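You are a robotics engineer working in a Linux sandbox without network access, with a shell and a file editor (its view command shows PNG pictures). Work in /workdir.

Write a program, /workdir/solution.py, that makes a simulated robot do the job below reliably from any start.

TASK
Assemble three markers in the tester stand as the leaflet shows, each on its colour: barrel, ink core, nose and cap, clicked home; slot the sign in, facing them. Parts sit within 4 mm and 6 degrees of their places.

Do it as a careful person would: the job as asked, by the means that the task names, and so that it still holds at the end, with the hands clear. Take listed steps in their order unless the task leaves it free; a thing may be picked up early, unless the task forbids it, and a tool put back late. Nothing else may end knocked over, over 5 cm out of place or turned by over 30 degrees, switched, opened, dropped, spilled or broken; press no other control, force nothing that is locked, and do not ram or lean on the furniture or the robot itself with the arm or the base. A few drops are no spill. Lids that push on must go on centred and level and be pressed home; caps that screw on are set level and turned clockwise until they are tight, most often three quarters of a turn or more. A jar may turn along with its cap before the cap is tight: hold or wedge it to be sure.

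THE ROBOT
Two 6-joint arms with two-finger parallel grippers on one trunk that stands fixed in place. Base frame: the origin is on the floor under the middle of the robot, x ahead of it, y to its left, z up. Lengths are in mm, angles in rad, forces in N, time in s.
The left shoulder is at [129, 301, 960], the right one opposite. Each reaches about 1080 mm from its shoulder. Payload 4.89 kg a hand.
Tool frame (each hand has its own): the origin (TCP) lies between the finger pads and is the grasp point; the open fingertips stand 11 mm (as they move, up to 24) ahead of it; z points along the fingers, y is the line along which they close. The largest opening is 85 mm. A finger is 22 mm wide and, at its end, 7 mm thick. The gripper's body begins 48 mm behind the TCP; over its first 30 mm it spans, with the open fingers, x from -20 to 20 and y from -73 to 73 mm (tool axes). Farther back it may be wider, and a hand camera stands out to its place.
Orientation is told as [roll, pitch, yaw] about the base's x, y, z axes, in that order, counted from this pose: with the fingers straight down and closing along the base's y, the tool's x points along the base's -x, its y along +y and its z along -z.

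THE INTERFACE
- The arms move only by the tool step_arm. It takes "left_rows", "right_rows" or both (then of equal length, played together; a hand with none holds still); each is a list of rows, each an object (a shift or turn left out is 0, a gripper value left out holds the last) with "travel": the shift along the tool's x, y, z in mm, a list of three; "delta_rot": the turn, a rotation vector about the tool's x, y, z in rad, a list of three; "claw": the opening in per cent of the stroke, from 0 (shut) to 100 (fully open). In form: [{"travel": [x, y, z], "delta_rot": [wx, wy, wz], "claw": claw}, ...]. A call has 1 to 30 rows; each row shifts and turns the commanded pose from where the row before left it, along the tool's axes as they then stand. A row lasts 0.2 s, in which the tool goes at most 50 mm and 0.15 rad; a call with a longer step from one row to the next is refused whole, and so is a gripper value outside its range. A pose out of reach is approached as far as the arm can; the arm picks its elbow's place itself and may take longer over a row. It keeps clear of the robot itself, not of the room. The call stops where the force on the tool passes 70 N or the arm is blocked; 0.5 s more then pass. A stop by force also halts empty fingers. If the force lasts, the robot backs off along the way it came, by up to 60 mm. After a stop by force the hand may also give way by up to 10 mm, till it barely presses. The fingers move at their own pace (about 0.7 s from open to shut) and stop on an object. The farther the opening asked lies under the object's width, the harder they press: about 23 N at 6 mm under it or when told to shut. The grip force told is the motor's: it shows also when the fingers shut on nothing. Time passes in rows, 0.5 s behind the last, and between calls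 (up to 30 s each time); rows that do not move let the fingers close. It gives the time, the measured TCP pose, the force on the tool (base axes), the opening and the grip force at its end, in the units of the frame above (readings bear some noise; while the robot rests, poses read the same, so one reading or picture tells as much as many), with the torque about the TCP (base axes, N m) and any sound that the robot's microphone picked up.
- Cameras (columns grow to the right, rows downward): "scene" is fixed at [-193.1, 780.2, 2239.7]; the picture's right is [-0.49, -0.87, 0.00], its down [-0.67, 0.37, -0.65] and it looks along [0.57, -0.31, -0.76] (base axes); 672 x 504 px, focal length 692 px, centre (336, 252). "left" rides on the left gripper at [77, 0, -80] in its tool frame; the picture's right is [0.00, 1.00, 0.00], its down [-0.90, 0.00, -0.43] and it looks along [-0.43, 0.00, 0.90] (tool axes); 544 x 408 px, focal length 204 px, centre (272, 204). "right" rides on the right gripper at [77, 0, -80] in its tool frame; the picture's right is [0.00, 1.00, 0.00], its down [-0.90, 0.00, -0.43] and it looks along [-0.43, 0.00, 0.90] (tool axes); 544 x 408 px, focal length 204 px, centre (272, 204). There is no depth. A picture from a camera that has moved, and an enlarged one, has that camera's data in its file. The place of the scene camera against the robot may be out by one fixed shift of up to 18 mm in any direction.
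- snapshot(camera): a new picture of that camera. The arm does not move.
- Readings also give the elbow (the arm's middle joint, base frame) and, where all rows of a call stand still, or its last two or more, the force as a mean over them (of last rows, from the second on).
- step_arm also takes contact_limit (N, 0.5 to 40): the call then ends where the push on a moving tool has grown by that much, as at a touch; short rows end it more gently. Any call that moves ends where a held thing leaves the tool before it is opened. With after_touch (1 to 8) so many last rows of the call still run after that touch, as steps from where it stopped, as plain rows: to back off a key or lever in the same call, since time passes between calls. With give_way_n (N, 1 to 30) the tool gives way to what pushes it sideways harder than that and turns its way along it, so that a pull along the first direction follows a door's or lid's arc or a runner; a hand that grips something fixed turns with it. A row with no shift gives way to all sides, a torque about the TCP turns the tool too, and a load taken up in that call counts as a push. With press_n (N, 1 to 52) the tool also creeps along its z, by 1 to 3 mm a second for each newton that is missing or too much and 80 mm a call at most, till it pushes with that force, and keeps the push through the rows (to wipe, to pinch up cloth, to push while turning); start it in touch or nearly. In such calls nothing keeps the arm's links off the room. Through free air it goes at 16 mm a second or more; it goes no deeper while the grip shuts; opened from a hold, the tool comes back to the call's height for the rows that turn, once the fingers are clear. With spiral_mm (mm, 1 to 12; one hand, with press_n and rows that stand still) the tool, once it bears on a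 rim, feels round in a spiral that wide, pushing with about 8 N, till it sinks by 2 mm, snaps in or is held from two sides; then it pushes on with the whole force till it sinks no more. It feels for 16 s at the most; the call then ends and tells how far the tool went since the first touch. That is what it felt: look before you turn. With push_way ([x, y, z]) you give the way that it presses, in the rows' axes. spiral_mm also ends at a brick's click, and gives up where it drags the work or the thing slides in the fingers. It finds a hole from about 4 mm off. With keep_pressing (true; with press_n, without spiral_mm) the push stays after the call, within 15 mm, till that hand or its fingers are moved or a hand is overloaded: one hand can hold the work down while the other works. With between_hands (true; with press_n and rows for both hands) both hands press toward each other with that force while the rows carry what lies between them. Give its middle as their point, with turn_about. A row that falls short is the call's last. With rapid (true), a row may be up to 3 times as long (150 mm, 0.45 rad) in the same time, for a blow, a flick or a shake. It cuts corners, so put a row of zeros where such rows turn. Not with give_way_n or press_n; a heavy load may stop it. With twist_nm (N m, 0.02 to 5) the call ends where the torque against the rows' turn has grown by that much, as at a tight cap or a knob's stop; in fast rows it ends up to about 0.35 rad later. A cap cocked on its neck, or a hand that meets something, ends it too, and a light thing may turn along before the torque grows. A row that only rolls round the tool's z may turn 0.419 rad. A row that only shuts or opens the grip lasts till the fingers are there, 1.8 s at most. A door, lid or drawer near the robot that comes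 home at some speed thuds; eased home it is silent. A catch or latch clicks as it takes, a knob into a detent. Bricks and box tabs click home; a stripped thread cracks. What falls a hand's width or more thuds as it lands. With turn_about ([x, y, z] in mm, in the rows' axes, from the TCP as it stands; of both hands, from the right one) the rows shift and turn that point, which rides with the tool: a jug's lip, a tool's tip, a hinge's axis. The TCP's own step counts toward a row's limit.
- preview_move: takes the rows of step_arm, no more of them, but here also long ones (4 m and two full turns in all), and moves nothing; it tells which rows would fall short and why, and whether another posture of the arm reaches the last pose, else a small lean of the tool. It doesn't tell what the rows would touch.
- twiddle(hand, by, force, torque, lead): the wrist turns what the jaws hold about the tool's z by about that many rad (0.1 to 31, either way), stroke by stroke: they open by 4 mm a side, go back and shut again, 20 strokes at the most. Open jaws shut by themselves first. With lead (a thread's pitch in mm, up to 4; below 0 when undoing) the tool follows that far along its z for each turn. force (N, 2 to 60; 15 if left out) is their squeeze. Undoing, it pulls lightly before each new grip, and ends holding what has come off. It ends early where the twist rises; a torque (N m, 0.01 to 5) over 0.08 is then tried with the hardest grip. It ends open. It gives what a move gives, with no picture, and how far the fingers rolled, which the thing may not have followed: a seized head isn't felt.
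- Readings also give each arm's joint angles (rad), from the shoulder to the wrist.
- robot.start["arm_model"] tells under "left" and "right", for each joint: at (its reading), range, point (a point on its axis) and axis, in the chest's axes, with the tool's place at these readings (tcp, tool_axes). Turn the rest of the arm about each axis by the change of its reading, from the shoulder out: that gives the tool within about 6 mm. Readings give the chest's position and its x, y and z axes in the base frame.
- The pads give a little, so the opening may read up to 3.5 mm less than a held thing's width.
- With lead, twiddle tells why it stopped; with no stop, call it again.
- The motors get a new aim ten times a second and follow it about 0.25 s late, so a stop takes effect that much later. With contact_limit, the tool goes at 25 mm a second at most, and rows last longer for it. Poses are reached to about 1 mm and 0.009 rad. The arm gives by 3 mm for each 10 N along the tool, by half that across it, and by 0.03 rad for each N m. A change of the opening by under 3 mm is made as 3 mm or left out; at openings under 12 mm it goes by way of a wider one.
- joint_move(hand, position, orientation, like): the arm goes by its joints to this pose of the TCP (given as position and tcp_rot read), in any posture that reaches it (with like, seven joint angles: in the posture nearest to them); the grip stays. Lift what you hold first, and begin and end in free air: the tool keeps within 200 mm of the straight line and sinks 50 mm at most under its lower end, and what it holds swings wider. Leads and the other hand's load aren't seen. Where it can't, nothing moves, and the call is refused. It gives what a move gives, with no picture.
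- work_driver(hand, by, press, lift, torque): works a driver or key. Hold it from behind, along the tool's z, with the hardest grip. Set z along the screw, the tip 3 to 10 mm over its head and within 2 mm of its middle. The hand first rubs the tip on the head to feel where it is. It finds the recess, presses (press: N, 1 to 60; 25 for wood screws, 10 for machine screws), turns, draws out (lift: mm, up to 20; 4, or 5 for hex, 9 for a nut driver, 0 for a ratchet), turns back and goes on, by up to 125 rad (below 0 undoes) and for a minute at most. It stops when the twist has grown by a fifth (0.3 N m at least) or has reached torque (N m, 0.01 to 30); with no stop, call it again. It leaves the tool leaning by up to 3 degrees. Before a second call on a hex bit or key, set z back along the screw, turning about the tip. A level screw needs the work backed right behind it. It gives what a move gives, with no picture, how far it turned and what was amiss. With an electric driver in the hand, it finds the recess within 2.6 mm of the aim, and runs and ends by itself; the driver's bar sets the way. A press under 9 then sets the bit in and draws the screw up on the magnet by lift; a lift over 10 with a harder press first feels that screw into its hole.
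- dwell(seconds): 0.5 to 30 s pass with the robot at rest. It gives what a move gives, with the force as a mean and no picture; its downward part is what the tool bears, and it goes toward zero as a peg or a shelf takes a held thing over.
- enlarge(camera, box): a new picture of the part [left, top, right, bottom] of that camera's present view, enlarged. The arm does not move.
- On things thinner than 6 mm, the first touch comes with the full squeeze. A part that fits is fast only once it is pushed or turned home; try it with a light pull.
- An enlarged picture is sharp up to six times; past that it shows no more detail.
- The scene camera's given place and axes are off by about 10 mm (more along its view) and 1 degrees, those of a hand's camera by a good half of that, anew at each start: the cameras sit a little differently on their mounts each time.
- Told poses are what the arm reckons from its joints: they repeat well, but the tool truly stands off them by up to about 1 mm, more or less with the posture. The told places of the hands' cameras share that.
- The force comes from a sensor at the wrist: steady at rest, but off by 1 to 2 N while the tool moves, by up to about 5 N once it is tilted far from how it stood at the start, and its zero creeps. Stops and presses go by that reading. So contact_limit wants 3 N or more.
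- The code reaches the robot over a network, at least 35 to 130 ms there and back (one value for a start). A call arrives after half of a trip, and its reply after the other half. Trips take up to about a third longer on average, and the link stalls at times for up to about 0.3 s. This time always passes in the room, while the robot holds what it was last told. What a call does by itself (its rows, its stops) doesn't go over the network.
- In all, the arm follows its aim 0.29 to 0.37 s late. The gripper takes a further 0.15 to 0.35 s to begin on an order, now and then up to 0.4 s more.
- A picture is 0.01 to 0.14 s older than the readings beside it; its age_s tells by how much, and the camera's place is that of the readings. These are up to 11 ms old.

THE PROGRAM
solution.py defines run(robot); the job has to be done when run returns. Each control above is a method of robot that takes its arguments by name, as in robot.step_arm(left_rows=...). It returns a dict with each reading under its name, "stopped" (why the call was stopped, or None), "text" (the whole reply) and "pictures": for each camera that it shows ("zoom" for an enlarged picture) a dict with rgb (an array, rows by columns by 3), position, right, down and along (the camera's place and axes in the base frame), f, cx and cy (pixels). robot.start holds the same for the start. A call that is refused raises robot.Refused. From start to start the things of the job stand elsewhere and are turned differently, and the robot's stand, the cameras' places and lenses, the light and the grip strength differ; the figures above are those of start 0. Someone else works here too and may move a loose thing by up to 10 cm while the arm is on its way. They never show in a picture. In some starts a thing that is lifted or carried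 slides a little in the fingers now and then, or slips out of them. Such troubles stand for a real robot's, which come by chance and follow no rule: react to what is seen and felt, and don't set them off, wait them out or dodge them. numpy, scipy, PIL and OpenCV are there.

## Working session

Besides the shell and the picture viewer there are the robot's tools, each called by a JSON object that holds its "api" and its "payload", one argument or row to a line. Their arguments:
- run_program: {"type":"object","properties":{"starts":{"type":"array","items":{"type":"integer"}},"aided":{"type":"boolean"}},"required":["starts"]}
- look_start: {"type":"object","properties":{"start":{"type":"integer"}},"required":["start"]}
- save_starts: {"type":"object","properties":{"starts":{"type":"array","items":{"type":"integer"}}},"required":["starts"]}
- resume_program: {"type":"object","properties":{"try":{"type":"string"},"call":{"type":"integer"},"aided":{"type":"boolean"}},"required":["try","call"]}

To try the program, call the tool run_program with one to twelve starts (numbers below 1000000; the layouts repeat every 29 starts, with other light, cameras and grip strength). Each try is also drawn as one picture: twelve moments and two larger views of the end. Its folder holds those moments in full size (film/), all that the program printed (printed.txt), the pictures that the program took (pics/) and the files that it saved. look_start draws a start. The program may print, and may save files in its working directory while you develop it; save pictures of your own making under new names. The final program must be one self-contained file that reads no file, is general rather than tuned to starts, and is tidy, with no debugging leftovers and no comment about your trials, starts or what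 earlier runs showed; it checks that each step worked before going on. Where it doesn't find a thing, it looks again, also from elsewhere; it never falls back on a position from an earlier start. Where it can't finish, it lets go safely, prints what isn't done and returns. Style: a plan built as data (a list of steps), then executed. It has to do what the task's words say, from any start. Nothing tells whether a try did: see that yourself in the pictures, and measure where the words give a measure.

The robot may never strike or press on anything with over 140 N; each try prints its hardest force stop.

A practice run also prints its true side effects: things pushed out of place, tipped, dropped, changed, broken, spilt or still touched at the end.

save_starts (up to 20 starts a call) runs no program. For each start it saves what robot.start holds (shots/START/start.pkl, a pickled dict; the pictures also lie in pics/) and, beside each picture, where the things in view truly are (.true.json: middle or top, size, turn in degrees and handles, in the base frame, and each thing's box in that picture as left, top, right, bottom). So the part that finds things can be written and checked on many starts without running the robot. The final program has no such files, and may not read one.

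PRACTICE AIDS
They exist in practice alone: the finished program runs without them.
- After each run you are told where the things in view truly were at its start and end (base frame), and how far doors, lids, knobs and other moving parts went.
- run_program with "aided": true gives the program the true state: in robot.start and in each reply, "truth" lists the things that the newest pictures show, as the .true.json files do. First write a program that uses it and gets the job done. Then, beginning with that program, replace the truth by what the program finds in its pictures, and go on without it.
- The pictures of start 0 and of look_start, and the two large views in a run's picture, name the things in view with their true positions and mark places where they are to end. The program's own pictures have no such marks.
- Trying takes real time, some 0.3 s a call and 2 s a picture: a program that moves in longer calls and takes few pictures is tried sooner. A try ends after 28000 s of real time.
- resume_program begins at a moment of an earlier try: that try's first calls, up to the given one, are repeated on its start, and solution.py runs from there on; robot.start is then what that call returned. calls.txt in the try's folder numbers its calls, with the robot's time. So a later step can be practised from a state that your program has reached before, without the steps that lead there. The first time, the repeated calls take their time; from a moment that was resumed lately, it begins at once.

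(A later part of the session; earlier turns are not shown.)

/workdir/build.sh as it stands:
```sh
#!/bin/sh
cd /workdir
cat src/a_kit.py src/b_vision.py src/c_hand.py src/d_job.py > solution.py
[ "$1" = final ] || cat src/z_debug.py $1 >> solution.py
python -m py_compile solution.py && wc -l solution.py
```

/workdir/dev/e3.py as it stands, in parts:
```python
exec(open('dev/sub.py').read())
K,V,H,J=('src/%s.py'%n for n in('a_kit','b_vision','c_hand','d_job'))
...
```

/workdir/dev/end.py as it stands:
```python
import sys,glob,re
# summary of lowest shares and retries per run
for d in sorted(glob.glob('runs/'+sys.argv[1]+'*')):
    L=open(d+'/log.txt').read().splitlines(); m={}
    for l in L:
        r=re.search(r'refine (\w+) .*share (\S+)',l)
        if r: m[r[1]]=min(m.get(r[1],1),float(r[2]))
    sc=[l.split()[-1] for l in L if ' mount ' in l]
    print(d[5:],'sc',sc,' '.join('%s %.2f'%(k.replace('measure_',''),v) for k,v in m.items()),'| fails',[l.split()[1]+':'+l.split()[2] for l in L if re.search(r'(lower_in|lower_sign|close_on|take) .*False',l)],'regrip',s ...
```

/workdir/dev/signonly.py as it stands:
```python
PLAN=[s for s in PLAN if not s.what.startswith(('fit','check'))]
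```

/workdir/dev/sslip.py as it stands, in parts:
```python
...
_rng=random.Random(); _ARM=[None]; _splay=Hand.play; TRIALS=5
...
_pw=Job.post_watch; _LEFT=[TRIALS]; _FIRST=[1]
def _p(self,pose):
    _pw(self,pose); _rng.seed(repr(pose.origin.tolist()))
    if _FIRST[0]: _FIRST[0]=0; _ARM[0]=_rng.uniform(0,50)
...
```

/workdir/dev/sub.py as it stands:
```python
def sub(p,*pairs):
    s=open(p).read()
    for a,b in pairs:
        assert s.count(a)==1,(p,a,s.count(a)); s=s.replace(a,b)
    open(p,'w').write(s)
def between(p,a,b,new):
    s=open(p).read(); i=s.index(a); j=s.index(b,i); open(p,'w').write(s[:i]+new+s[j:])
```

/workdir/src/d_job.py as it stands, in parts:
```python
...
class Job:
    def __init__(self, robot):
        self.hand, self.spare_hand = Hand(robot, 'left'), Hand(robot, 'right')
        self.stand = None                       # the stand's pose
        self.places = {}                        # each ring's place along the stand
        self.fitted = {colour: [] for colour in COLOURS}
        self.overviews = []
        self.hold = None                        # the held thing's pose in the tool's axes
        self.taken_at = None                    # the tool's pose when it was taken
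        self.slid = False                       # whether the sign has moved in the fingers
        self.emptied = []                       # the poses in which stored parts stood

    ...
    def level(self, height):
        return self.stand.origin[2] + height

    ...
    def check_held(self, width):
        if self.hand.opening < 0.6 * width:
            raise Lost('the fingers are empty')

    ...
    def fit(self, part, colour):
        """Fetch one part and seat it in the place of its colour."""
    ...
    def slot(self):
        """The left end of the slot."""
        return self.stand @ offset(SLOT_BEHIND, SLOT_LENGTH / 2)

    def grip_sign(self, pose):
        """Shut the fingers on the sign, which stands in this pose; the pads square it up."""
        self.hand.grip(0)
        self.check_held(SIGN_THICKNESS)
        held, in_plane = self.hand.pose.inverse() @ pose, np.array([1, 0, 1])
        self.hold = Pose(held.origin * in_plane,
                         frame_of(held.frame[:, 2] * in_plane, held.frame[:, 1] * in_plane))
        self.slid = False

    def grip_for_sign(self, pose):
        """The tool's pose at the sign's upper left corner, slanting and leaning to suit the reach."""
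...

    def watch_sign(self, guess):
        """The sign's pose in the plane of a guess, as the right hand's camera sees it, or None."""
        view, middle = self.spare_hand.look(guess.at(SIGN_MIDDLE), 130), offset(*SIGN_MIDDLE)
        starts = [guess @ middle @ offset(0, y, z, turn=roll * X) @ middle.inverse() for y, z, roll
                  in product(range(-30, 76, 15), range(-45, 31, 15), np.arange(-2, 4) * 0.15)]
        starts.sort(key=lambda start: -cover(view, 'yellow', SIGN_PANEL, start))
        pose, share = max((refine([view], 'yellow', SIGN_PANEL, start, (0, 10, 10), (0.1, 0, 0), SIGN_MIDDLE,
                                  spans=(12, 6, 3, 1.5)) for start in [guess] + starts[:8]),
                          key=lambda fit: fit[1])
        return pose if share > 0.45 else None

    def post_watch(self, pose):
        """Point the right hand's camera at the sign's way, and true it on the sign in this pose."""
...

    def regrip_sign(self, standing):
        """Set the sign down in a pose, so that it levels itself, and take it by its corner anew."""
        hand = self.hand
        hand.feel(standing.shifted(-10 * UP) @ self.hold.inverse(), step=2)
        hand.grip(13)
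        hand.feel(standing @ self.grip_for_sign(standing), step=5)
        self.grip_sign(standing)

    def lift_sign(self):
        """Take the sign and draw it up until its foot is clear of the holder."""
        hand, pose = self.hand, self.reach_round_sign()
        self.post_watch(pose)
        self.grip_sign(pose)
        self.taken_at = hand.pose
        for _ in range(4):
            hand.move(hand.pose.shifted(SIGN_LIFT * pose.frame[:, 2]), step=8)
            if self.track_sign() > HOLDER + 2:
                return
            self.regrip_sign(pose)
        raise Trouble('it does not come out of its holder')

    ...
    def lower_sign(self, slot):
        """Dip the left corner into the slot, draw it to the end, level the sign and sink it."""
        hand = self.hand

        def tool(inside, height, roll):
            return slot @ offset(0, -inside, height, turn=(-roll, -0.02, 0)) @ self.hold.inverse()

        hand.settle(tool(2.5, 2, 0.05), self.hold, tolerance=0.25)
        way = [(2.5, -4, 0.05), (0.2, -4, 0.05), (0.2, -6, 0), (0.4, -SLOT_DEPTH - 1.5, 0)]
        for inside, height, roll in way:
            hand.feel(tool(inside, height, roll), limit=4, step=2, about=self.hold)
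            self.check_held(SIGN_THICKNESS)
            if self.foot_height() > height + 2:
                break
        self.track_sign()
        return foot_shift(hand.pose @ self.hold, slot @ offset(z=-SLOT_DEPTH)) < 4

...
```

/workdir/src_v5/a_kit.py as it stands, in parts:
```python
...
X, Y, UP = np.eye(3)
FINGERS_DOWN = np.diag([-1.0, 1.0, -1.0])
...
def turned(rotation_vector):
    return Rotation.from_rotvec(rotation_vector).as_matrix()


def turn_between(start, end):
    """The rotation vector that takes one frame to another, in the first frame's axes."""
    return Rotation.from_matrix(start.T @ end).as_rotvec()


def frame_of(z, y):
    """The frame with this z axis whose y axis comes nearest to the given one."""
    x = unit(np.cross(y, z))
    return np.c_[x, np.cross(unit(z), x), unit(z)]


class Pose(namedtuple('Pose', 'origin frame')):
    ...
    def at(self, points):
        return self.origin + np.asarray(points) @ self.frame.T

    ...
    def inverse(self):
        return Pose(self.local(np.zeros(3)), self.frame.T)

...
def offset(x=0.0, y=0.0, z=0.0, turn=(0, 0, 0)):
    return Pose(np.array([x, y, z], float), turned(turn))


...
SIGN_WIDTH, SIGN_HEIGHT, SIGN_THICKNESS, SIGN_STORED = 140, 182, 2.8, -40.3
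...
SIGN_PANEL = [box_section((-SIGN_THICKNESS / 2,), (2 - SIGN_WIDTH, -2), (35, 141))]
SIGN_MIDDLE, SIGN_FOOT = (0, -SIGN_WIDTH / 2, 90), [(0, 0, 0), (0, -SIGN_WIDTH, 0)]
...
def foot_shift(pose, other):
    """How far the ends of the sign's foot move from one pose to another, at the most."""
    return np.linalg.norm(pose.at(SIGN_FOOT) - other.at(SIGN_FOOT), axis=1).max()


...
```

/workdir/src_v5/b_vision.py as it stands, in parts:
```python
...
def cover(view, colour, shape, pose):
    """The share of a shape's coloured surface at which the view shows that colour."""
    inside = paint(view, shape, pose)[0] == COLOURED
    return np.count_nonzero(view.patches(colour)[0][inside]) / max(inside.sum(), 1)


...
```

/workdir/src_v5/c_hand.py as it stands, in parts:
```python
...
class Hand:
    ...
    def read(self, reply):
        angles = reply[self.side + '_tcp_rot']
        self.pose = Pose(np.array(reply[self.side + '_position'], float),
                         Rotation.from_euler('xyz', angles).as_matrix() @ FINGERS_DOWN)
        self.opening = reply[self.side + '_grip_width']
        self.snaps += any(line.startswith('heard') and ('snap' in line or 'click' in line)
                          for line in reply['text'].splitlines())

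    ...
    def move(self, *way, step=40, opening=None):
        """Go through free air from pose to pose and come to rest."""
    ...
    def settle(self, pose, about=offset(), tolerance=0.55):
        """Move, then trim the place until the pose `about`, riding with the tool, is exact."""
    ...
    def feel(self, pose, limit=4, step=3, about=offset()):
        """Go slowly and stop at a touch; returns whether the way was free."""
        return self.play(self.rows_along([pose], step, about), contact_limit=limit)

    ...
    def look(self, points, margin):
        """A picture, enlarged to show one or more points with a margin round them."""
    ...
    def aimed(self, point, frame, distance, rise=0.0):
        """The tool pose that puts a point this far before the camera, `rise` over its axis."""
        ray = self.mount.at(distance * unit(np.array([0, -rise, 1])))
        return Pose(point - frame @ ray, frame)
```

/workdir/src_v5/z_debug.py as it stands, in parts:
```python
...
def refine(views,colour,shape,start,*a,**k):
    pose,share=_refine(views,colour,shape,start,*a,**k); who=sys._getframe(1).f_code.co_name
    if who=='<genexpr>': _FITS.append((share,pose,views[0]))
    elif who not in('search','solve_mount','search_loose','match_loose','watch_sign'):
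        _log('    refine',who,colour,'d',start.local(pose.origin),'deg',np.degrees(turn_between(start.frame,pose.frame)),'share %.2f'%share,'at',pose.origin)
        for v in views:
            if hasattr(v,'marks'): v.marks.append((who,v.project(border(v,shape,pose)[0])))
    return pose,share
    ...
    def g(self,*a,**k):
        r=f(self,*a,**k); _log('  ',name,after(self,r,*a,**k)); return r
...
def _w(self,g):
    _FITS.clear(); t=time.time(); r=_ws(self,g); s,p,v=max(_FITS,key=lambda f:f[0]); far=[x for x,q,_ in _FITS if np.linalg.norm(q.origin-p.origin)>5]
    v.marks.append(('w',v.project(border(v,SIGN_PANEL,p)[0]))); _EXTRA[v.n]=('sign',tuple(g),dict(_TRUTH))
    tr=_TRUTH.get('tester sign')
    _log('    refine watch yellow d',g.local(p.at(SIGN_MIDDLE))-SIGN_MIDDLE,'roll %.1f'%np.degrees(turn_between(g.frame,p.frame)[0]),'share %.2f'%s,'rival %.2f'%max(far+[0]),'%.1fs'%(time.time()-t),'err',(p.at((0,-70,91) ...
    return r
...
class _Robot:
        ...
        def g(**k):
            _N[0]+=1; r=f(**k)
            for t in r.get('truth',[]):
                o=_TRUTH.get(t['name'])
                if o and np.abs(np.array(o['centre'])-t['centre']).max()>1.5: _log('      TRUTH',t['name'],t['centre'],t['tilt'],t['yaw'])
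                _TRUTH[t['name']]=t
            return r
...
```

View /workdir/v/a.png

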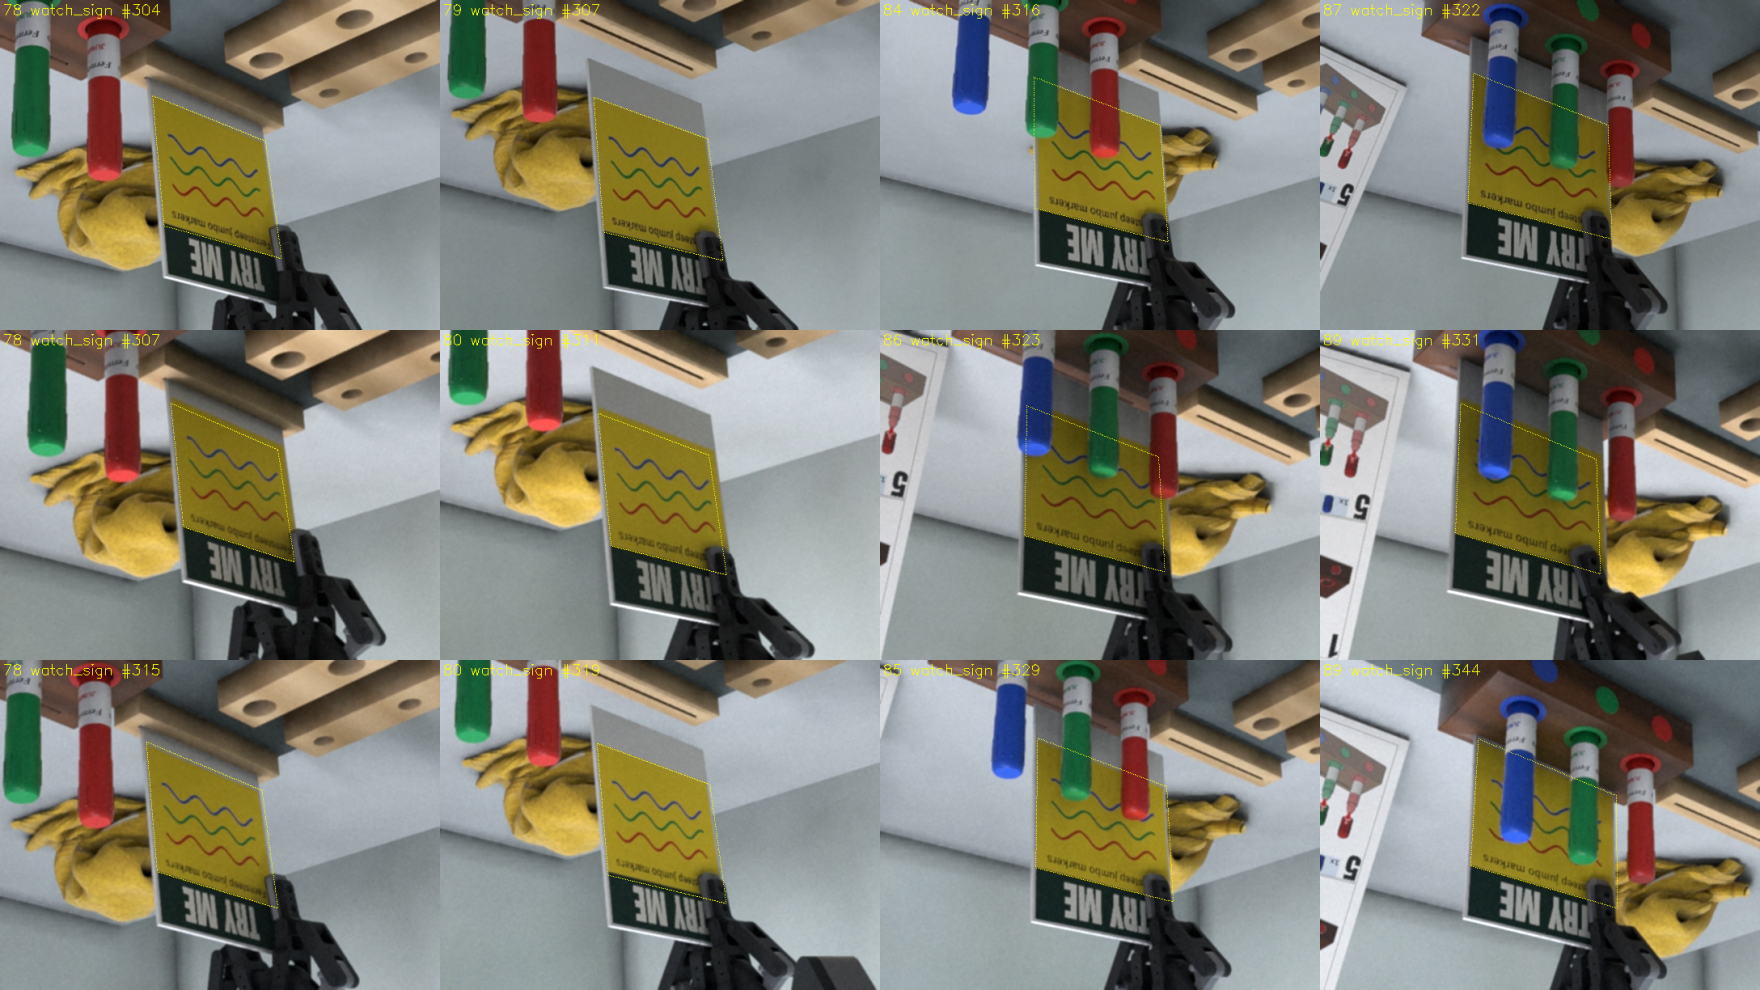

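```bash
cd /workdir; cat > /tmp/e.py <<'EOF'
exec(open('dev/sub.py').read())
P='src/d_job.py'
sub(P,
('''        self.slid = False                       # whether the sign has moved in the fingers
''','''        self.sighted = False                    # whether the right camera has seen the sign in this grip
        self.slid = False                       # whether the sign has moved in the fingers
'''),
('''                         frame_of(held.frame[:, 2] * in_plane, held.frame[:, 1] * in_plane))
        self.slid = False
''','''                         frame_of(held.frame[:, 2] * in_plane, held.frame[:, 1] * in_plane))
        self.sighted = self.slid = False
        self.track_sign()
'''),
('''        self.post_watch(pose)
        self.grip_sign(pose)
        self.taken_at = hand.pose
''','''        self.post_watch()
        self.taken_at = hand.pose
        self.grip_sign(pose)
'''),
('''        hand.settle(tool(2.5, 2, 0.05), self.hold, tolerance=0.25)
''','''        if not hand.feel(tool(2.5, 2, 0.05), step=4):
            return False
        hand.settle(tool(2.5, 2, 0.05), self.hold, tolerance=0.25)
'''))
between(P,'    def watch_sign(self, guess):','    def regrip_sign(','''    def post_watch(self):
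        """Point the right hand's camera at the sign's way."""
        frame = self.stand.frame @ turned(0.7 * UP) @ turned(-0.8 * Y) @ FINGERS_DOWN
        self.spare_hand.move(self.spare_hand.aimed(self.slot().at(60 * UP), frame, 620, rise=0.1))

    def watch_sign(self, guess):
        """The sign's pose as the right hand's camera sees it, or None; it slides only in its plane."""
        view, middle = self.spare_hand.look(guess.at(SIGN_MIDDLE), 130), offset(*SIGN_MIDDLE)
        starts = [guess @ middle @ offset(0, y, z, turn=roll * X) @ middle.inverse() for y, z, roll
                  in product(range(-30, 76, 15), range(-45, 31, 15), np.arange(-2, 4) * 0.15)]
        starts.sort(key=lambda start: -cover(view, 'yellow', SIGN_PANEL, start))
        fits = (refine([view], 'yellow', SIGN_PANEL, start, (0 if self.sighted else 10, 10, 10), (0.1, 0, 0),
                       SIGN_MIDDLE, spans=(12, 6, 3, 1.5)) for start in [guess] + starts[:8])
        pose, share = max(fits, key=lambda fit: fit[1])
        return pose if share > 0.45 else None

    def track_sign(self):
        """Look whether the sign has slid; returns the height of its lowest corner.

        A jump since the last look is a slide, and goes into the hold. Anything less is
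        the error of the right hand's camera, and goes into its mount.
        """
        self.check_held(SIGN_THICKNESS)
        spare, pose = self.spare_hand, self.hand.pose @ self.hold
        seen = self.watch_sign(pose)
        if seen and self.sighted and foot_shift(pose, seen) > 5:
            pose, self.hold, self.slid = seen, self.hand.pose.inverse() @ seen, True
        elif seen:
            spare.mount = spare.pose.inverse() @ pose @ seen.inverse() @ spare.pose @ spare.mount
            self.sighted = True
        return pose.at(SIGN_FOOT)[:, 2].min() - self.level(0)

''')
sub('dev/sslip.py',('''def _p(self,pose):
    _pw(self,pose); _rng.seed(repr(pose.origin.tolist()))''','''def _p(self):
    _pw(self); _rng.seed(repr(self.hand.pose.origin.tolist()))'''))
sub('src/z_debug.py',("'roll %.1f'%np.degrees(turn_between(g.frame,p.frame)[0]),","'roll %.1f'%np.degrees(turn_between(g.frame,p.frame)[0]),'jump %.1f'%foot_shift(g,p),"))
EOF
python /tmp/e.py; ./build.sh dev/signonly.py
```

```text
1601 solution.py
```

{"api": "run_program", "payload": {
  "starts": [103,120,124,125],
  "aided": true
}}

```text
start 103: the program ran to its end; ended at 116 s after 75 calls; force stops 0; side effects: none; picture: runs/038_start103/film.png
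truly, at the start (base frame, mm): red marker barrel middle [820.0, 500.0, 796.0], turned -90.0 degrees; red ink core middle [745.0, 580.0, 800.0], turned -90.0 degrees; green marker barrel middle [670.0, 500.0, 796.0], turned -90.0 degrees; green ink core middle [820.0, 580.0, 800.0], turned -90.0 degrees; blue marker barrel middle [745.0, 500.0, 796.0], turned -90.0 degrees; blue ink core middle [670.0, 580.0, 800.0], turned -90.0 degrees; tester sign middle [896.0, 527.0, 844.0], turned -90.0 degrees; red marker nose middle [820.0, 100.0, 783.0], turned -90.0 degrees; red jumbo cap middle [670.0, 20.0, 782.0], turned -90.0 degrees; green marker nose middle [745.0, 100.0, 783.0], turned -90.0 degrees; green jumbo cap middle [820.0, 20.0, 782.0], turned -90.0 degrees; blue marker nose middle [670.0, 100.0, 783.0], turned -90.0 degrees; blue jumbo cap middle [745.0, 20.0, 782.0], turned -90.0 degrees
truly, at the end (base frame, mm): red marker barrel middle [820.0, 500.0, 796.0], turned -90.0 degrees; red ink core middle [745.0, 580.0, 800.0], turned -90.0 degrees; green marker barrel middle [670.0, 500.0, 796.0], turned -90.0 degrees; green ink core middle [820.0, 580.0, 800.0], turned -90.0 degrees; blue marker barrel middle [745.0, 500.0, 796.0], turned -90.0 degrees; blue ink core middle [670.0, 580.0, 800.0], turned -90.0 degrees; tester sign middle [894.0, 301.0, 854.0], turned -90.0 degrees; red marker nose middle [820.0, 100.0, 783.0], turned -90.0 degrees; red jumbo cap middle [670.0, 20.0, 782.0], turned -90.0 degrees; green marker nose middle [745.0, 100.0, 783.0], turned -90.0 degrees; green jumbo cap middle [820.0, 20.0, 782.0], turned -90.0 degrees; blue marker nose middle [670.0, 100.0, 783.0], turned -90.0 degrees; blue jumbo cap middle [745.0, 20.0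, 782.0], turned -90.0 degrees; marker kit board middle [785.0, 300.0, 757.0], turned -90.0 degrees; tester stand middle [863.0, 300.0, 771.0], turned -90.0 degrees
All steps done.

start 120: the program ran to its end; ended at 113 s after 71 calls; force stops 0; side effects: none; picture: runs/038_start120/film.png
truly, at the start (base frame, mm): red marker barrel middle [820.0, 450.0, 796.0], turned -90.0 degrees; red ink core middle [745.0, 530.0, 800.0], turned -90.0 degrees; green marker barrel middle [670.0, 450.0, 796.0], turned -90.0 degrees; green ink core middle [820.0, 530.0, 800.0], turned -90.0 degrees; blue marker barrel middle [745.0, 450.0, 796.0], turned -90.0 degrees; blue ink core middle [670.0, 530.0, 800.0], turned -90.0 degrees; tester sign middle [896.0, 477.0, 844.0], turned -90.0 degrees; red marker nose middle [820.0, 50.0, 783.0], turned -90.0 degrees; red jumbo cap middle [670.0, -30.0, 782.0], turned -90.0 degrees; green marker nose middle [745.0, 50.0, 783.0], turned -90.0 degrees; green jumbo cap middle [820.0, -30.0, 782.0], turned -90.0 degrees; blue marker nose middle [670.0, 50.0, 783.0], turned -90.0 degrees; blue jumbo cap middle [745.0, -30.0, 782.0], turned -90.0 degrees
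truly, at the end (base frame, mm): red marker barrel middle [820.0, 450.0, 796.0], turned -90.0 degrees; red ink core middle [745.0, 530.0, 800.0], turned -90.0 degrees; green marker barrel middle [670.0, 450.0, 796.0], turned -90.0 degrees; green ink core middle [820.0, 530.0, 800.0], turned -90.0 degrees; blue marker barrel middle [745.0, 450.0, 796.0], turned -90.0 degrees; blue ink core middle [670.0, 530.0, 800.0], turned -90.0 degrees; tester sign middle [894.0, 251.0, 854.0], turned -90.0 degrees; red marker nose middle [820.0, 50.0, 783.0], turned -90.0 degrees; red jumbo cap middle [670.0, -30.0, 782.0], turned -90.0 degrees; green marker nose middle [745.0, 50.0, 783.0], turned -90.0 degrees; green jumbo cap middle [820.0, -30.0, 782.0], turned -90.0 degrees; blue marker nose middle [670.0, 50.0, 783.0], turned -90.0 degrees; blue jumbo cap middle [745.0, -30.0, 782.0], turned -90.0 degrees; marker kit board middle [785.0, 250.0, 757.0], turned -90.0 degrees; tester stand middle [863.0, 250.0, 771.0], turned -90.0 degrees
All steps done.

start 124: the program ran to its end; ended at 116 s after 74 calls; force stops 0; side effects: none; picture: runs/038_start124/film.png
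truly, at the start (base frame, mm): red marker barrel middle [820.0, 500.0, 796.0], turned -90.0 degrees; red ink core middle [745.0, 580.0, 800.0], turned -90.0 degrees; green marker barrel middle [670.0, 500.0, 796.0], turned -90.0 degrees; green ink core middle [820.0, 580.0, 800.0], turned -90.0 degrees; blue marker barrel middle [745.0, 500.0, 796.0], turned -90.0 degrees; blue ink core middle [670.0, 580.0, 800.0], turned -90.0 degrees; tester sign middle [896.0, 527.0, 844.0], turned -90.0 degrees; red marker nose middle [820.0, 100.0, 783.0], turned -90.0 degrees; red jumbo cap middle [670.0, 20.0, 782.0], turned -90.0 degrees; green marker nose middle [745.0, 100.0, 783.0], turned -90.0 degrees; green jumbo cap middle [820.0, 20.0, 782.0], turned -90.0 degrees; blue marker nose middle [670.0, 100.0, 783.0], turned -90.0 degrees; blue jumbo cap middle [745.0, 20.0, 782.0], turned -90.0 degrees
truly, at the end (base frame, mm): red marker barrel middle [820.0, 500.0, 796.0], turned -90.0 degrees; red ink core middle [745.0, 580.0, 800.0], turned -90.0 degrees; green marker barrel middle [670.0, 500.0, 796.0], turned -90.0 degrees; green ink core middle [820.0, 580.0, 800.0], turned -90.0 degrees; blue marker barrel middle [745.0, 500.0, 796.0], turned -90.0 degrees; blue ink core middle [670.0, 580.0, 800.0], turned -90.0 degrees; tester sign middle [895.0, 301.0, 854.0], turned -90.0 degrees; red marker nose middle [820.0, 100.0, 783.0], turned -90.0 degrees; red jumbo cap middle [670.0, 20.0, 782.0], turned -90.0 degrees; green marker nose middle [745.0, 100.0, 783.0], turned -90.0 degrees; green jumbo cap middle [820.0, 20.0, 782.0], turned -90.0 degrees; blue marker nose middle [670.0, 100.0, 783.0], turned -90.0 degrees; blue jumbo cap middle [745.0, 20.0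, 782.0], turned -90.0 degrees; marker kit board middle [785.0, 300.0, 757.0], turned -90.0 degrees; tester stand middle [863.0, 300.0, 771.0], turned -90.0 degrees
All steps done.

start 125: the program ran to its end; ended at 118 s after 75 calls; force stops 0; side effects: none; picture: runs/038_start125/film.png
truly, at the start (base frame, mm): red marker barrel middle [820.0, 500.0, 796.0], turned -90.0 degrees; red ink core middle [745.0, 580.0, 800.0], turned -90.0 degrees; green marker barrel middle [670.0, 500.0, 796.0], turned -90.0 degrees; green ink core middle [820.0, 580.0, 800.0], turned -90.0 degrees; blue marker barrel middle [745.0, 500.0, 796.0], turned -90.0 degrees; blue ink core middle [670.0, 580.0, 800.0], turned -90.0 degrees; tester sign middle [896.0, 527.0, 844.0], turned -90.0 degrees; red marker nose middle [820.0, 100.0, 783.0], turned -90.0 degrees; red jumbo cap middle [670.0, 20.0, 782.0], turned -90.0 degrees; green marker nose middle [745.0, 100.0, 783.0], turned -90.0 degrees; green jumbo cap middle [820.0, 20.0, 782.0], turned -90.0 degrees; blue marker nose middle [670.0, 100.0, 783.0], turned -90.0 degrees; blue jumbo cap middle [745.0, 20.0, 782.0], turned -90.0 degrees
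truly, at the end (base frame, mm): red marker barrel middle [820.0, 500.0, 796.0], turned -90.0 degrees; red ink core middle [745.0, 580.0, 800.0], turned -90.0 degrees; green marker barrel middle [670.0, 500.0, 796.0], turned -90.0 degrees; green ink core middle [820.0, 580.0, 800.0], turned -90.0 degrees; blue marker barrel middle [745.0, 500.0, 796.0], turned -90.0 degrees; blue ink core middle [670.0, 580.0, 800.0], turned -90.0 degrees; tester sign middle [895.0, 301.0, 854.0], turned -90.0 degrees; red marker nose middle [820.0, 100.0, 783.0], turned -90.0 degrees; red jumbo cap middle [670.0, 20.0, 782.0], turned -90.0 degrees; green marker nose middle [745.0, 100.0, 783.0], turned -90.0 degrees; green jumbo cap middle [820.0, 20.0, 782.0], turned -90.0 degrees; blue marker nose middle [670.0, 100.0, 783.0], turned -90.0 degrees; blue jumbo cap middle [745.0, 20.0, 782.0], turned -90.0 degrees; marker kit board middle [785.0, 300.0, 757.0], turned -90.0 degrees; tester stand middle [863.0, 300.0, 771.0], turned -90.0 degrees
All steps done.
```

```bash
cd /workdir; cat > dev/wsum.sh <<'EOF'
#!/bin/sh
for d in runs/$1_*; do echo "$d share: $(grep 'refine watch' $d/log.txt | sed -E 's/.*share ([0-9.]+).*/\1/' | tr '\n' ' ')"; echo "     jump: $(grep 'refine watch' $d/log.txt | sed -E 's/.*jump ([0-9.]+).*/\1/' | tr '\n' ' ')  $(grep -c regrip $d/log.txt) regrips; $(grep lower_sign $d/log.txt | sed -E 's/.*lower_sign//' | tr '\n' ' ')"; done
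EOF
chmod +x dev/wsum.sh; dev/wsum.sh 038; ./build.sh
```

```text
runs/038_start103 share: 0.88 0.85 0.88 0.89 0.87 0.84 0.75 0.73 0.76 0.86 0.85 
     jump: 11.9 1.1 0.0 0.4 0.1 0.2 0.6 0.1 0.6 0.3 0.6   0 regrips;  True foot -31.7 
runs/038_start120 share: 0.78 0.84 0.83 0.84 0.84 0.83 0.87 0.90 0.89 0.87 0.82 
     jump: 10.6 1.0 0.1 0.3 0.2 0.8 0.2 0.4 0.2 0.2 0.4   0 regrips;  True foot -30.7 
runs/038_start124 share: 0.85 0.81 0.80 0.83 0.90 0.89 0.76 0.68 0.68 0.68 0.82 
     jump: 23.9 1.2 0.1 0.4 0.7 0.5 0.4 1.3 0.7 0.6 0.5   0 regrips;  True foot -30.4 
runs/038_start125 share: 0.89 0.84 0.86 0.89 0.86 0.78 0.70 0.82 0.78 0.79 0.81 
     jump: 14.1 0.8 0.0 0.1 0.1 0.8 0.4 0.4 0.4 0.1 0.4   0 regrips;  True foot -31.6 
1600 solution.py
```

{"api": "run_program", "payload": {
  "starts": [103,120,124,125,126,127,128,129],
  "aided": true
}}

```text
start 103: the program ran to its end; ended at 627 s after 381 calls; force stops 0; side effects: none; picture: runs/039_start103/film.png
truly, at the start (base frame, mm): red marker barrel middle [820.0, 500.0, 796.0], turned -90.0 degrees; red ink core middle [745.0, 580.0, 800.0], turned -90.0 degrees; green marker barrel middle [670.0, 500.0, 796.0], turned -90.0 degrees; green ink core middle [820.0, 580.0, 800.0], turned -90.0 degrees; blue marker barrel middle [745.0, 500.0, 796.0], turned -90.0 degrees; blue ink core middle [670.0, 580.0, 800.0], turned -90.0 degrees; tester sign middle [896.0, 527.0, 844.0], turned -90.0 degrees; red marker nose middle [820.0, 100.0, 783.0], turned -90.0 degrees; red jumbo cap middle [670.0, 20.0, 782.0], turned -90.0 degrees; green marker nose middle [745.0, 100.0, 783.0], turned -90.0 degrees; green jumbo cap middle [820.0, 20.0, 782.0], turned -90.0 degrees; blue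 marker nose middle [670.0, 100.0, 783.0], turned -90.0 degrees; blue jumbo cap middle [745.0, 20.0, 782.0], turned -90.0 degrees
truly, at the end (base frame, mm): red marker barrel middle [844.0, 358.0, 806.0], turned -90.0 degrees; red ink core middle [843.0, 358.0, 814.0], turned -90.0 degrees; green marker barrel middle [844.0, 301.0, 806.0], turned -90.0 degrees; green ink core middle [845.0, 301.0, 814.0], turned -90.0 degrees; blue marker barrel middle [844.0, 242.0, 806.0], turned -90.0 degrees; blue ink core middle [844.0, 242.0, 814.0], turned -90.0 degrees; tester sign middle [894.0, 301.0, 854.0], turned -90.0 degrees; red marker nose middle [844.0, 358.0, 863.0], turned 159.0 degrees; red jumbo cap middle [844.0, 358.0, 876.0], turned -90.0 degrees; green marker nose middle [844.0, 301.0, 863.0], turned -90.0 degrees; green jumbo cap middle [844.0, 301.0, 876.0], turned -72.0 degrees; blue marker nose middle [844.0, 242.0, 863.0], turned -91.0 degrees; blue jumbo cap middle [844.0, 242.0, 876.0], turned -90.0 degrees; marker kit board middle [785.0, 300.0, 757.0], turned -90.0 degrees; tester stand middle [863.0, 300.0, 771.0], turned -90.0 degrees
The red nose slipped out of the fingers.
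All steps done.

start 120: the program ran to its end; ended at 592 s after 348 calls; force stops 0; side effects: none; picture: runs/039_start120/film.png
truly, at the start (base frame, mm): red marker barrel middle [820.0, 450.0, 796.0], turned -90.0 degrees; red ink core middle [745.0, 530.0, 800.0], turned -90.0 degrees; green marker barrel middle [670.0, 450.0, 796.0], turned -90.0 degrees; green ink core middle [820.0, 530.0, 800.0], turned -90.0 degrees; blue marker barrel middle [745.0, 450.0, 796.0], turned -90.0 degrees; blue ink core middle [670.0, 530.0, 800.0], turned -90.0 degrees; tester sign middle [896.0, 477.0, 844.0], turned -90.0 degrees; red marker nose middle [820.0, 50.0, 783.0], turned -90.0 degrees; red jumbo cap middle [670.0, -30.0, 782.0], turned -90.0 degrees; green marker nose middle [745.0, 50.0, 783.0], turned -90.0 degrees; green jumbo cap middle [820.0, -30.0, 782.0], turned -90.0 degrees; blue marker nose middle [670.0, 50.0, 783.0], turned -90.0 degrees; blue jumbo cap middle [745.0, -30.0, 782.0], turned -90.0 degrees
truly, at the end (base frame, mm): red marker barrel middle [845.0, 308.0, 806.0], turned -90.0 degrees; red ink core middle [845.0, 308.0, 814.0], turned -88.0 degrees; green marker barrel middle [845.0, 250.0, 806.0], turned -90.0 degrees; green ink core middle [845.0, 251.0, 814.0], turned -90.0 degrees; blue marker barrel middle [845.0, 192.0, 806.0], turned -90.0 degrees; blue ink core middle [845.0, 192.0, 814.0], turned -89.0 degrees; tester sign middle [894.0, 251.0, 854.0], turned -90.0 degrees; red marker nose middle [845.0, 308.0, 863.0], turned -90.0 degrees; red jumbo cap middle [845.0, 308.0, 876.0], turned -90.0 degrees; green marker nose middle [845.0, 250.0, 863.0], turned -90.0 degrees; green jumbo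 cap middle [845.0, 250.0, 876.0], turned -90.0 degrees; blue marker nose middle [845.0, 192.0, 863.0], turned -90.0 degrees; blue jumbo cap middle [845.0, 192.0, 876.0], turned -90.0 degrees; marker kit board middle [785.0, 250.0, 757.0], turned -90.0 degrees; tester stand middle [863.0, 250.0, 771.0], turned -90.0 degrees
All steps done.

start 124: the program ran to its end; ended at 585 s after 349 calls; force stops 0; side effects: none; picture: runs/039_start124/film.png
truly, at the start (base frame, mm): red marker barrel middle [820.0, 500.0, 796.0], turned -90.0 degrees; red ink core middle [745.0, 580.0, 800.0], turned -90.0 degrees; green marker barrel middle [670.0, 500.0, 796.0], turned -90.0 degrees; green ink core middle [820.0, 580.0, 800.0], turned -90.0 degrees; blue marker barrel middle [745.0, 500.0, 796.0], turned -90.0 degrees; blue ink core middle [670.0, 580.0, 800.0], turned -90.0 degrees; tester sign middle [896.0, 527.0, 844.0], turned -90.0 degrees; red marker nose middle [820.0, 100.0, 783.0], turned -90.0 degrees; red jumbo cap middle [670.0, 20.0, 782.0], turned -90.0 degrees; green marker nose middle [745.0, 100.0, 783.0], turned -90.0 degrees; green jumbo cap middle [820.0, 20.0, 782.0], turned -90.0 degrees; blue marker nose middle [670.0, 100.0, 783.0], turned -90.0 degrees; blue jumbo cap middle [745.0, 20.0, 782.0], turned -90.0 degrees
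truly, at the end (base frame, mm): red marker barrel middle [845.0, 358.0, 806.0], turned -90.0 degrees; red ink core middle [844.0, 358.0, 814.0], turned -90.0 degrees; green marker barrel middle [845.0, 300.0, 806.0], turned -90.0 degrees; green ink core middle [845.0, 300.0, 814.0], turned -90.0 degrees; blue marker barrel middle [845.0, 242.0, 806.0], turned -90.0 degrees; blue ink core middle [844.0, 242.0, 814.0], turned -90.0 degrees; tester sign middle [895.0, 301.0, 854.0], turned -90.0 degrees; red marker nose middle [845.0, 358.0, 863.0], turned -90.0 degrees; red jumbo cap middle [845.0, 358.0, 876.0], turned -90.0 degrees; green marker nose middle [845.0, 300.0, 863.0], turned -90.0 degrees; green jumbo cap middle [845.0, 300.0, 876.0], turned -90.0 degrees; blue marker nose middle [845.0, 242.0, 863.0], turned -90.0 degrees; blue jumbo cap middle [845.0, 242.0, 876.0], turned -90.0 degrees; marker kit board middle [785.0, 300.0, 757.0], turned -90.0 degrees; tester stand middle [863.0, 300.0, 771.0], turned -90.0 degrees
All steps done.

start 125: the program ran to its end; ended at 596 s after 350 calls; force stops 0; side effects: none; picture: runs/039_start125/film.png
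truly, at the start (base frame, mm): red marker barrel middle [820.0, 500.0, 796.0], turned -90.0 degrees; red ink core middle [745.0, 580.0, 800.0], turned -90.0 degrees; green marker barrel middle [670.0, 500.0, 796.0], turned -90.0 degrees; green ink core middle [820.0, 580.0, 800.0], turned -90.0 degrees; blue marker barrel middle [745.0, 500.0, 796.0], turned -90.0 degrees; blue ink core middle [670.0, 580.0, 800.0], turned -90.0 degrees; tester sign middle [896.0, 527.0, 844.0], turned -90.0 degrees; red marker nose middle [820.0, 100.0, 783.0], turned -90.0 degrees; red jumbo cap middle [670.0, 20.0, 782.0], turned -90.0 degrees; green marker nose middle [745.0, 100.0, 783.0], turned -90.0 degrees; green jumbo cap middle [820.0, 20.0, 782.0], turned -90.0 degrees; blue marker nose middle [670.0, 100.0, 783.0], turned -90.0 degrees; blue jumbo cap middle [745.0, 20.0, 782.0], turned -90.0 degrees
truly, at the end (base frame, mm): red marker barrel middle [845.0, 359.0, 806.0], turned -90.0 degrees; red ink core middle [845.0, 359.0, 814.0], turned -90.0 degrees; green marker barrel middle [845.0, 300.0, 806.0], turned -90.0 degrees; green ink core middle [844.0, 300.0, 814.0], turned -91.0 degrees; blue marker barrel middle [845.0, 242.0, 806.0], turned -90.0 degrees; blue ink core middle [845.0, 243.0, 814.0], turned -90.0 degrees; tester sign middle [894.0, 301.0, 854.0], turned -90.0 degrees; red marker nose middle [845.0, 359.0, 863.0], turned -90.0 degrees; red jumbo cap middle [845.0, 359.0, 876.0], turned -90.0 degrees; green marker nose middle [845.0, 300.0, 863.0], turned -91.0 degrees; green jumbo cap middle [845.0, 300.0, 876.0], turned -90.0 degrees; blue marker nose middle [845.0, 242.0, 863.0], turned -90.0 degrees; blue jumbo cap middle [845.0, 242.0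, 876.0], turned -90.0 degrees; marker kit board middle [785.0, 300.0, 757.0], turned -90.0 degrees; tester stand middle [863.0, 300.0, 771.0], turned -90.0 degrees
All steps done.

start 126: the program ran to its end; ended at 574 s after 348 calls; force stops 0; side effects: none; picture: runs/039_start126/film.png
truly, at the start (base frame, mm): red marker barrel middle [820.0, 450.0, 796.0], turned -90.0 degrees; red ink core middle [745.0, 530.0, 800.0], turned -90.0 degrees; green marker barrel middle [670.0, 450.0, 796.0], turned -90.0 degrees; green ink core middle [820.0, 530.0, 800.0], turned -90.0 degrees; blue marker barrel middle [745.0, 450.0, 796.0], turned -90.0 degrees; blue ink core middle [670.0, 530.0, 800.0], turned -90.0 degrees; tester sign middle [896.0, 477.0, 844.0], turned -90.0 degrees; red marker nose middle [820.0, 50.0, 783.0], turned -90.0 degrees; red jumbo cap middle [670.0, -30.0, 782.0], turned -90.0 degrees; green marker nose middle [745.0, 50.0, 783.0], turned -90.0 degrees; green jumbo cap middle [820.0, -30.0, 782.0], turned -90.0 degrees; blue marker nose middle [670.0, 50.0, 783.0], turned -90.0 degrees; blue jumbo cap middle [745.0, -30.0, 782.0], turned -90.0 degrees; marker kit board middle [785.0, 250.0, 757.0], turned -90.0 degrees
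truly, at the end (base frame, mm): red marker barrel middle [844.0, 308.0, 806.0], turned -90.0 degrees; red ink core middle [843.0, 309.0, 814.0], turned -89.0 degrees; green marker barrel middle [844.0, 250.0, 806.0], turned -90.0 degrees; green ink core middle [844.0, 250.0, 814.0], turned -90.0 degrees; blue marker barrel middle [844.0, 193.0, 806.0], turned -90.0 degrees; blue ink core middle [844.0, 192.0, 814.0], turned -90.0 degrees; tester sign middle [894.0, 251.0, 854.0], turned -90.0 degrees; red marker nose middle [844.0, 308.0, 863.0], turned -91.0 degrees; red jumbo cap middle [844.0, 308.0, 876.0], turned -90.0 degrees; green marker nose middle [844.0, 250.0, 863.0], turned -90.0 degrees; green jumbo cap middle [844.0, 250.0, 876.0], turned -90.0 degrees; blue marker nose middle [844.0, 193.0, 863.0], turned -90.0 degrees; blue jumbo cap middle [844.0, 193.0, 876.0], turned -90.0 degrees; marker kit board middle [785.0, 250.0, 757.0], turned -90.0 degrees; tester stand middle [863.0, 250.0, 771.0], turned -90.0 degrees
All steps done.

start 127: the program ran to its end; ended at 604 s after 350 calls; force stops 0; side effects: none; picture: runs/039_start127/film.png
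truly, at the start (base frame, mm): red marker barrel middle [820.0, 550.0, 796.0], turned -90.0 degrees; red ink core middle [745.0, 630.0, 800.0], turned -90.0 degrees; green marker barrel middle [670.0, 550.0, 796.0], turned -90.0 degrees; green ink core middle [820.0, 630.0, 800.0], turned -90.0 degrees; blue marker barrel middle [745.0, 550.0, 796.0], turned -90.0 degrees; blue ink core middle [670.0, 630.0, 800.0], turned -90.0 degrees; tester sign middle [896.0, 577.0, 844.0], turned -90.0 degrees; red marker nose middle [820.0, 150.0, 783.0], turned -90.0 degrees; red jumbo cap middle [670.0, 70.0, 782.0], turned -90.0 degrees; green marker nose middle [745.0, 150.0, 783.0], turned -90.0 degrees; green jumbo cap middle [820.0, 70.0, 782.0], turned -90.0 degrees; blue marker nose middle [670.0, 150.0, 783.0], turned -90.0 degrees; blue jumbo cap middle [745.0, 70.0, 782.0], turned -90.0 degrees
truly, at the end (base frame, mm): red marker barrel middle [844.0, 408.0, 806.0], turned -90.0 degrees; red ink core middle [843.0, 409.0, 814.0], turned -90.0 degrees; green marker barrel middle [844.0, 350.0, 806.0], turned -90.0 degrees; green ink core middle [845.0, 350.0, 814.0], turned -90.0 degrees; blue marker barrel middle [844.0, 292.0, 806.0], turned -90.0 degrees; blue ink core middle [845.0, 292.0, 814.0], turned -90.0 degrees; tester sign middle [894.0, 351.0, 854.0], turned -90.0 degrees; red marker nose middle [844.0, 408.0, 863.0], turned -90.0 degrees; red jumbo cap middle [844.0, 408.0, 876.0], turned -90.0 degrees; green marker nose middle [845.0, 350.0, 863.0], turned -90.0 degrees; green jumbo cap middle [845.0, 350.0, 876.0], turned -90.0 degrees; blue marker nose middle [844.0, 292.0, 863.0], turned -90.0 degrees; blue jumbo cap middle [844.0, 292.0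, 876.0], turned -90.0 degrees; marker kit board middle [785.0, 350.0, 757.0], turned -90.0 degrees; tester stand middle [863.0, 350.0, 771.0], turned -90.0 degrees
All steps done.

start 128: the program ran to its end; ended at 577 s after 345 calls; force stops 0; side effects: none; picture: runs/039_start128/film.png
truly, at the start (base frame, mm): red marker barrel middle [820.0, 450.0, 796.0], turned -90.0 degrees; red ink core middle [745.0, 530.0, 800.0], turned -90.0 degrees; green marker barrel middle [670.0, 450.0, 796.0], turned -90.0 degrees; green ink core middle [820.0, 530.0, 800.0], turned -90.0 degrees; blue marker barrel middle [745.0, 450.0, 796.0], turned -90.0 degrees; blue ink core middle [670.0, 530.0, 800.0], turned -90.0 degrees; tester sign middle [896.0, 477.0, 844.0], turned -90.0 degrees; red marker nose middle [820.0, 50.0, 783.0], turned -90.0 degrees; red jumbo cap middle [670.0, -30.0, 782.0], turned -90.0 degrees; green marker nose middle [745.0, 50.0, 783.0], turned -90.0 degrees; green jumbo cap middle [820.0, -30.0, 782.0], turned -90.0 degrees; blue marker nose middle [670.0, 50.0, 783.0], turned -90.0 degrees; blue jumbo cap middle [745.0, -30.0, 782.0], turned -90.0 degrees; marker kit board middle [785.0, 250.0, 757.0], turned -90.0 degrees
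truly, at the end (base frame, mm): red marker barrel middle [844.0, 308.0, 806.0], turned -90.0 degrees; red ink core middle [844.0, 307.0, 814.0], turned -90.0 degrees; green marker barrel middle [845.0, 250.0, 806.0], turned -90.0 degrees; green ink core middle [845.0, 249.0, 814.0], turned -90.0 degrees; blue marker barrel middle [845.0, 192.0, 806.0], turned -90.0 degrees; blue ink core middle [844.0, 193.0, 814.0], turned -90.0 degrees; tester sign middle [894.0, 251.0, 854.0], turned -90.0 degrees; red marker nose middle [844.0, 307.0, 863.0], turned -90.0 degrees; red jumbo cap middle [844.0, 307.0, 876.0], turned -90.0 degrees; green marker nose middle [845.0, 250.0, 863.0], turned -90.0 degrees; green jumbo cap middle [845.0, 250.0, 876.0], turned -90.0 degrees; blue marker nose middle [845.0, 192.0, 863.0], turned -91.0 degrees; blue jumbo cap middle [845.0, 192.0, 876.0], turned -90.0 degrees; marker kit board middle [785.0, 250.0, 757.0], turned -90.0 degrees; tester stand middle [863.0, 250.0, 771.0], turned -90.0 degrees
All steps done.

start 129: the program ran to its end; ended at 695 s after 406 calls; force stops 0; side effects: none; picture: runs/039_start129/film.png
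truly, at the start (base frame, mm): red marker barrel middle [820.0, 500.0, 796.0], turned -90.0 degrees; red ink core middle [745.0, 580.0, 800.0], turned -90.0 degrees; green marker barrel middle [670.0, 500.0, 796.0], turned -90.0 degrees; green ink core middle [820.0, 580.0, 800.0], turned -90.0 degrees; blue marker barrel middle [745.0, 500.0, 796.0], turned -90.0 degrees; blue ink core middle [670.0, 580.0, 800.0], turned -90.0 degrees; tester sign middle [896.0, 527.0, 844.0], turned -90.0 degrees; red marker nose middle [820.0, 100.0, 783.0], turned -90.0 degrees; red jumbo cap middle [670.0, 20.0, 782.0], turned -90.0 degrees; green marker nose middle [745.0, 100.0, 783.0], turned -90.0 degrees; green jumbo cap middle [820.0, 20.0, 782.0], turned -90.0 degrees; blue marker nose middle [670.0, 100.0, 783.0], turned -90.0 degrees; blue jumbo cap middle [745.0, 20.0, 782.0], turned -90.0 degrees
truly, at the end (base frame, mm): red marker barrel middle [844.0, 359.0, 806.0], turned -90.0 degrees; red ink core middle [844.0, 360.0, 814.0], turned -90.0 degrees; green marker barrel middle [844.0, 300.0, 806.0], turned -102.0 degrees; green ink core middle [844.0, 301.0, 814.0], turned -106.0 degrees; blue marker barrel middle [844.0, 242.0, 806.0], turned -102.0 degrees; blue ink core middle [843.0, 242.0, 814.0], turned -91.0 degrees; tester sign middle [894.0, 301.0, 854.0], turned -90.0 degrees; red marker nose middle [844.0, 359.0, 863.0], turned -90.0 degrees; red jumbo cap middle [844.0, 359.0, 876.0], turned -78.0 degrees; green marker nose middle [844.0, 300.0, 863.0], turned -90.0 degrees; green jumbo cap middle [844.0, 300.0, 876.0], turned -90.0 degrees; blue marker nose middle [844.0, 242.0, 863.0], turned -91.0 degrees; blue jumbo cap middle [844.0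, 242.0, 876.0], turned -93.0 degrees; marker kit board middle [785.0, 300.0, 757.0], turned -90.0 degrees; tester stand middle [863.0, 300.0, 771.0], turned -90.0 degrees
The blue barrel slipped out of the fingers.
The blue cap slipped out of the fingers.
All steps done.
```

```bash
cd /workdir; dev/wsum.sh 039; cp -r src src_v6; python dev/end.py 039 2>&1 | tail -12
```

```text
runs/039_start103 share: 0.89 0.89 0.88 0.86 0.73 0.75 0.65 0.61 0.54 0.71 0.67 
     jump: 12.5 0.3 0.1 0.8 0.6 0.3 0.7 0.8 0.4 0.4 0.7   0 regrips;  True foot -31.4 
runs/039_start120 share: 0.78 0.82 0.83 0.84 0.72 0.75 0.68 0.78 0.63 0.75 0.69 
     jump: 10.5 0.8 0.1 0.4 0.7 1.0 0.4 0.4 0.3 0.8 0.7   0 regrips;  True foot -31.3 
runs/039_start124 share: 0.73 0.84 0.84 0.89 0.78 0.78 0.54 0.54 0.44 0.55 0.68 
     jump: 25.1 1.1 0.1 0.5 0.3 0.4 0.3 0.9 0.6 1.5 1.5   0 regrips;  True foot -31.6 
runs/039_start125 share: 0.87 0.88 0.88 0.87 0.73 0.75 0.63 0.69 0.52 0.64 0.69 
     jump: 14.0 0.7 0.0 0.2 0.5 0.4 0.6 0.6 0.5 0.3 0.4   0 regrips;  True foot -30.7 
runs/039_start126 share: 0.72 0.71 0.72 0.71 0.59 0.65 0.55 0.59 0.50 0.60 0.60 
     jump: 8.4 0.8 0.1 0.9 0.5 0.7 2.8 4.4 0.7 0.7 0.8   0 regrips;  True foot -30.6 
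runs/039_start127 share: 0.90 0.90 0.90 0.86 0.71 0.75 0.57 0.60 0.53 0.65 0.69 
     jump: 8.9 0.6 0.1 0.4 0.3 0.7 0.5 1.3 0.4 0.9 0.7   0 regrips;  True foot -31.1 
runs/039_start128 share: 0.90 0.79 0.78 0.80 0.69 0.73 0.56 0.59 0.52 0.64 0.73 
     jump: 5.6 0.2 0.1 0.3 0.5 0.4 0.2 0.3 0.1 0.1 1.3   0 regrips;  True foot -30.2 
runs/039_start129 share: 0.82 0.72 0.72 0.72 0.58 0.66 0.54 0.60 0.51 0.61 0.61 0.60 0.60 0.64 0.67 0.68 0.66 0.69 
     jump: 6.6 1.3 0.0 0.4 0.5 1.2 0.5 0.5 0.5 1.0 10.9 0.1 0.4 0.5 1.8 0.1 0.3 2.7   1 regrips;  False foot -1.3  True foot -29.9 
039_start103 sc ['0.26'] take 0.79 hold 0.75 place 0.73 excess 0.75 lies_as_seen 0.61 sign 0.86 watch 0.54 hover_sign 1.00 corner 0.99 | fails [] regrip 0 push 1
039_start120 sc ['0.17'] take 0.77 hold 0.82 place 0.77 excess 0.78 sign 0.80 watch 0.63 hover_sign 1.00 corner 0.99 | fails [] regrip 0 push 0
039_start124 sc ['0.32'] take 0.77 hold 0.76 place 0.71 excess 0.77 sign 0.73 watch 0.44 hover_sign 1.00 corner 1.00 | fails [] regrip 0 push 0
039_start125 sc ['0.27'] take 0.80 hold 0.85 place 0.80 excess 0.77 sign 0.85 watch 0.52 hover_sign 1.00 corner 0.99 | fails [] regrip 0 push 0
039_start126 sc ['0.22'] take 0.79 hold 0.84 place 0.67 excess 0.74 sign 0.87 watch 0.50 hover_sign 1.00 corner 1.00 | fails [] regrip 0 push 0
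039_start127 sc ['0.31'] take 0.80 hold 0.86 place 0.80 excess 0.76 sign 0.87 watch 0.53 hover_sign 1.00 corner 0.95 | fails [] regrip 0 push 0
039_start128 sc ['0.29'] take 0.78 hold 0.85 place 0.73 excess 0.67 sign 0.72 watch 0.52 hover_sign 1.00 corner 0.99 | fails [] regrip 0 push 0
039_start129 sc ['0.27'] take 0.50 hold 0.82 place 0.65 excess 0.74 lies_as_seen 0.91 sign 0.74 watch 0.51 hover_sign 1.00 corner 1.00 | fails ['#169:take', '#371:lower_sign'] regrip 1 push 3
```

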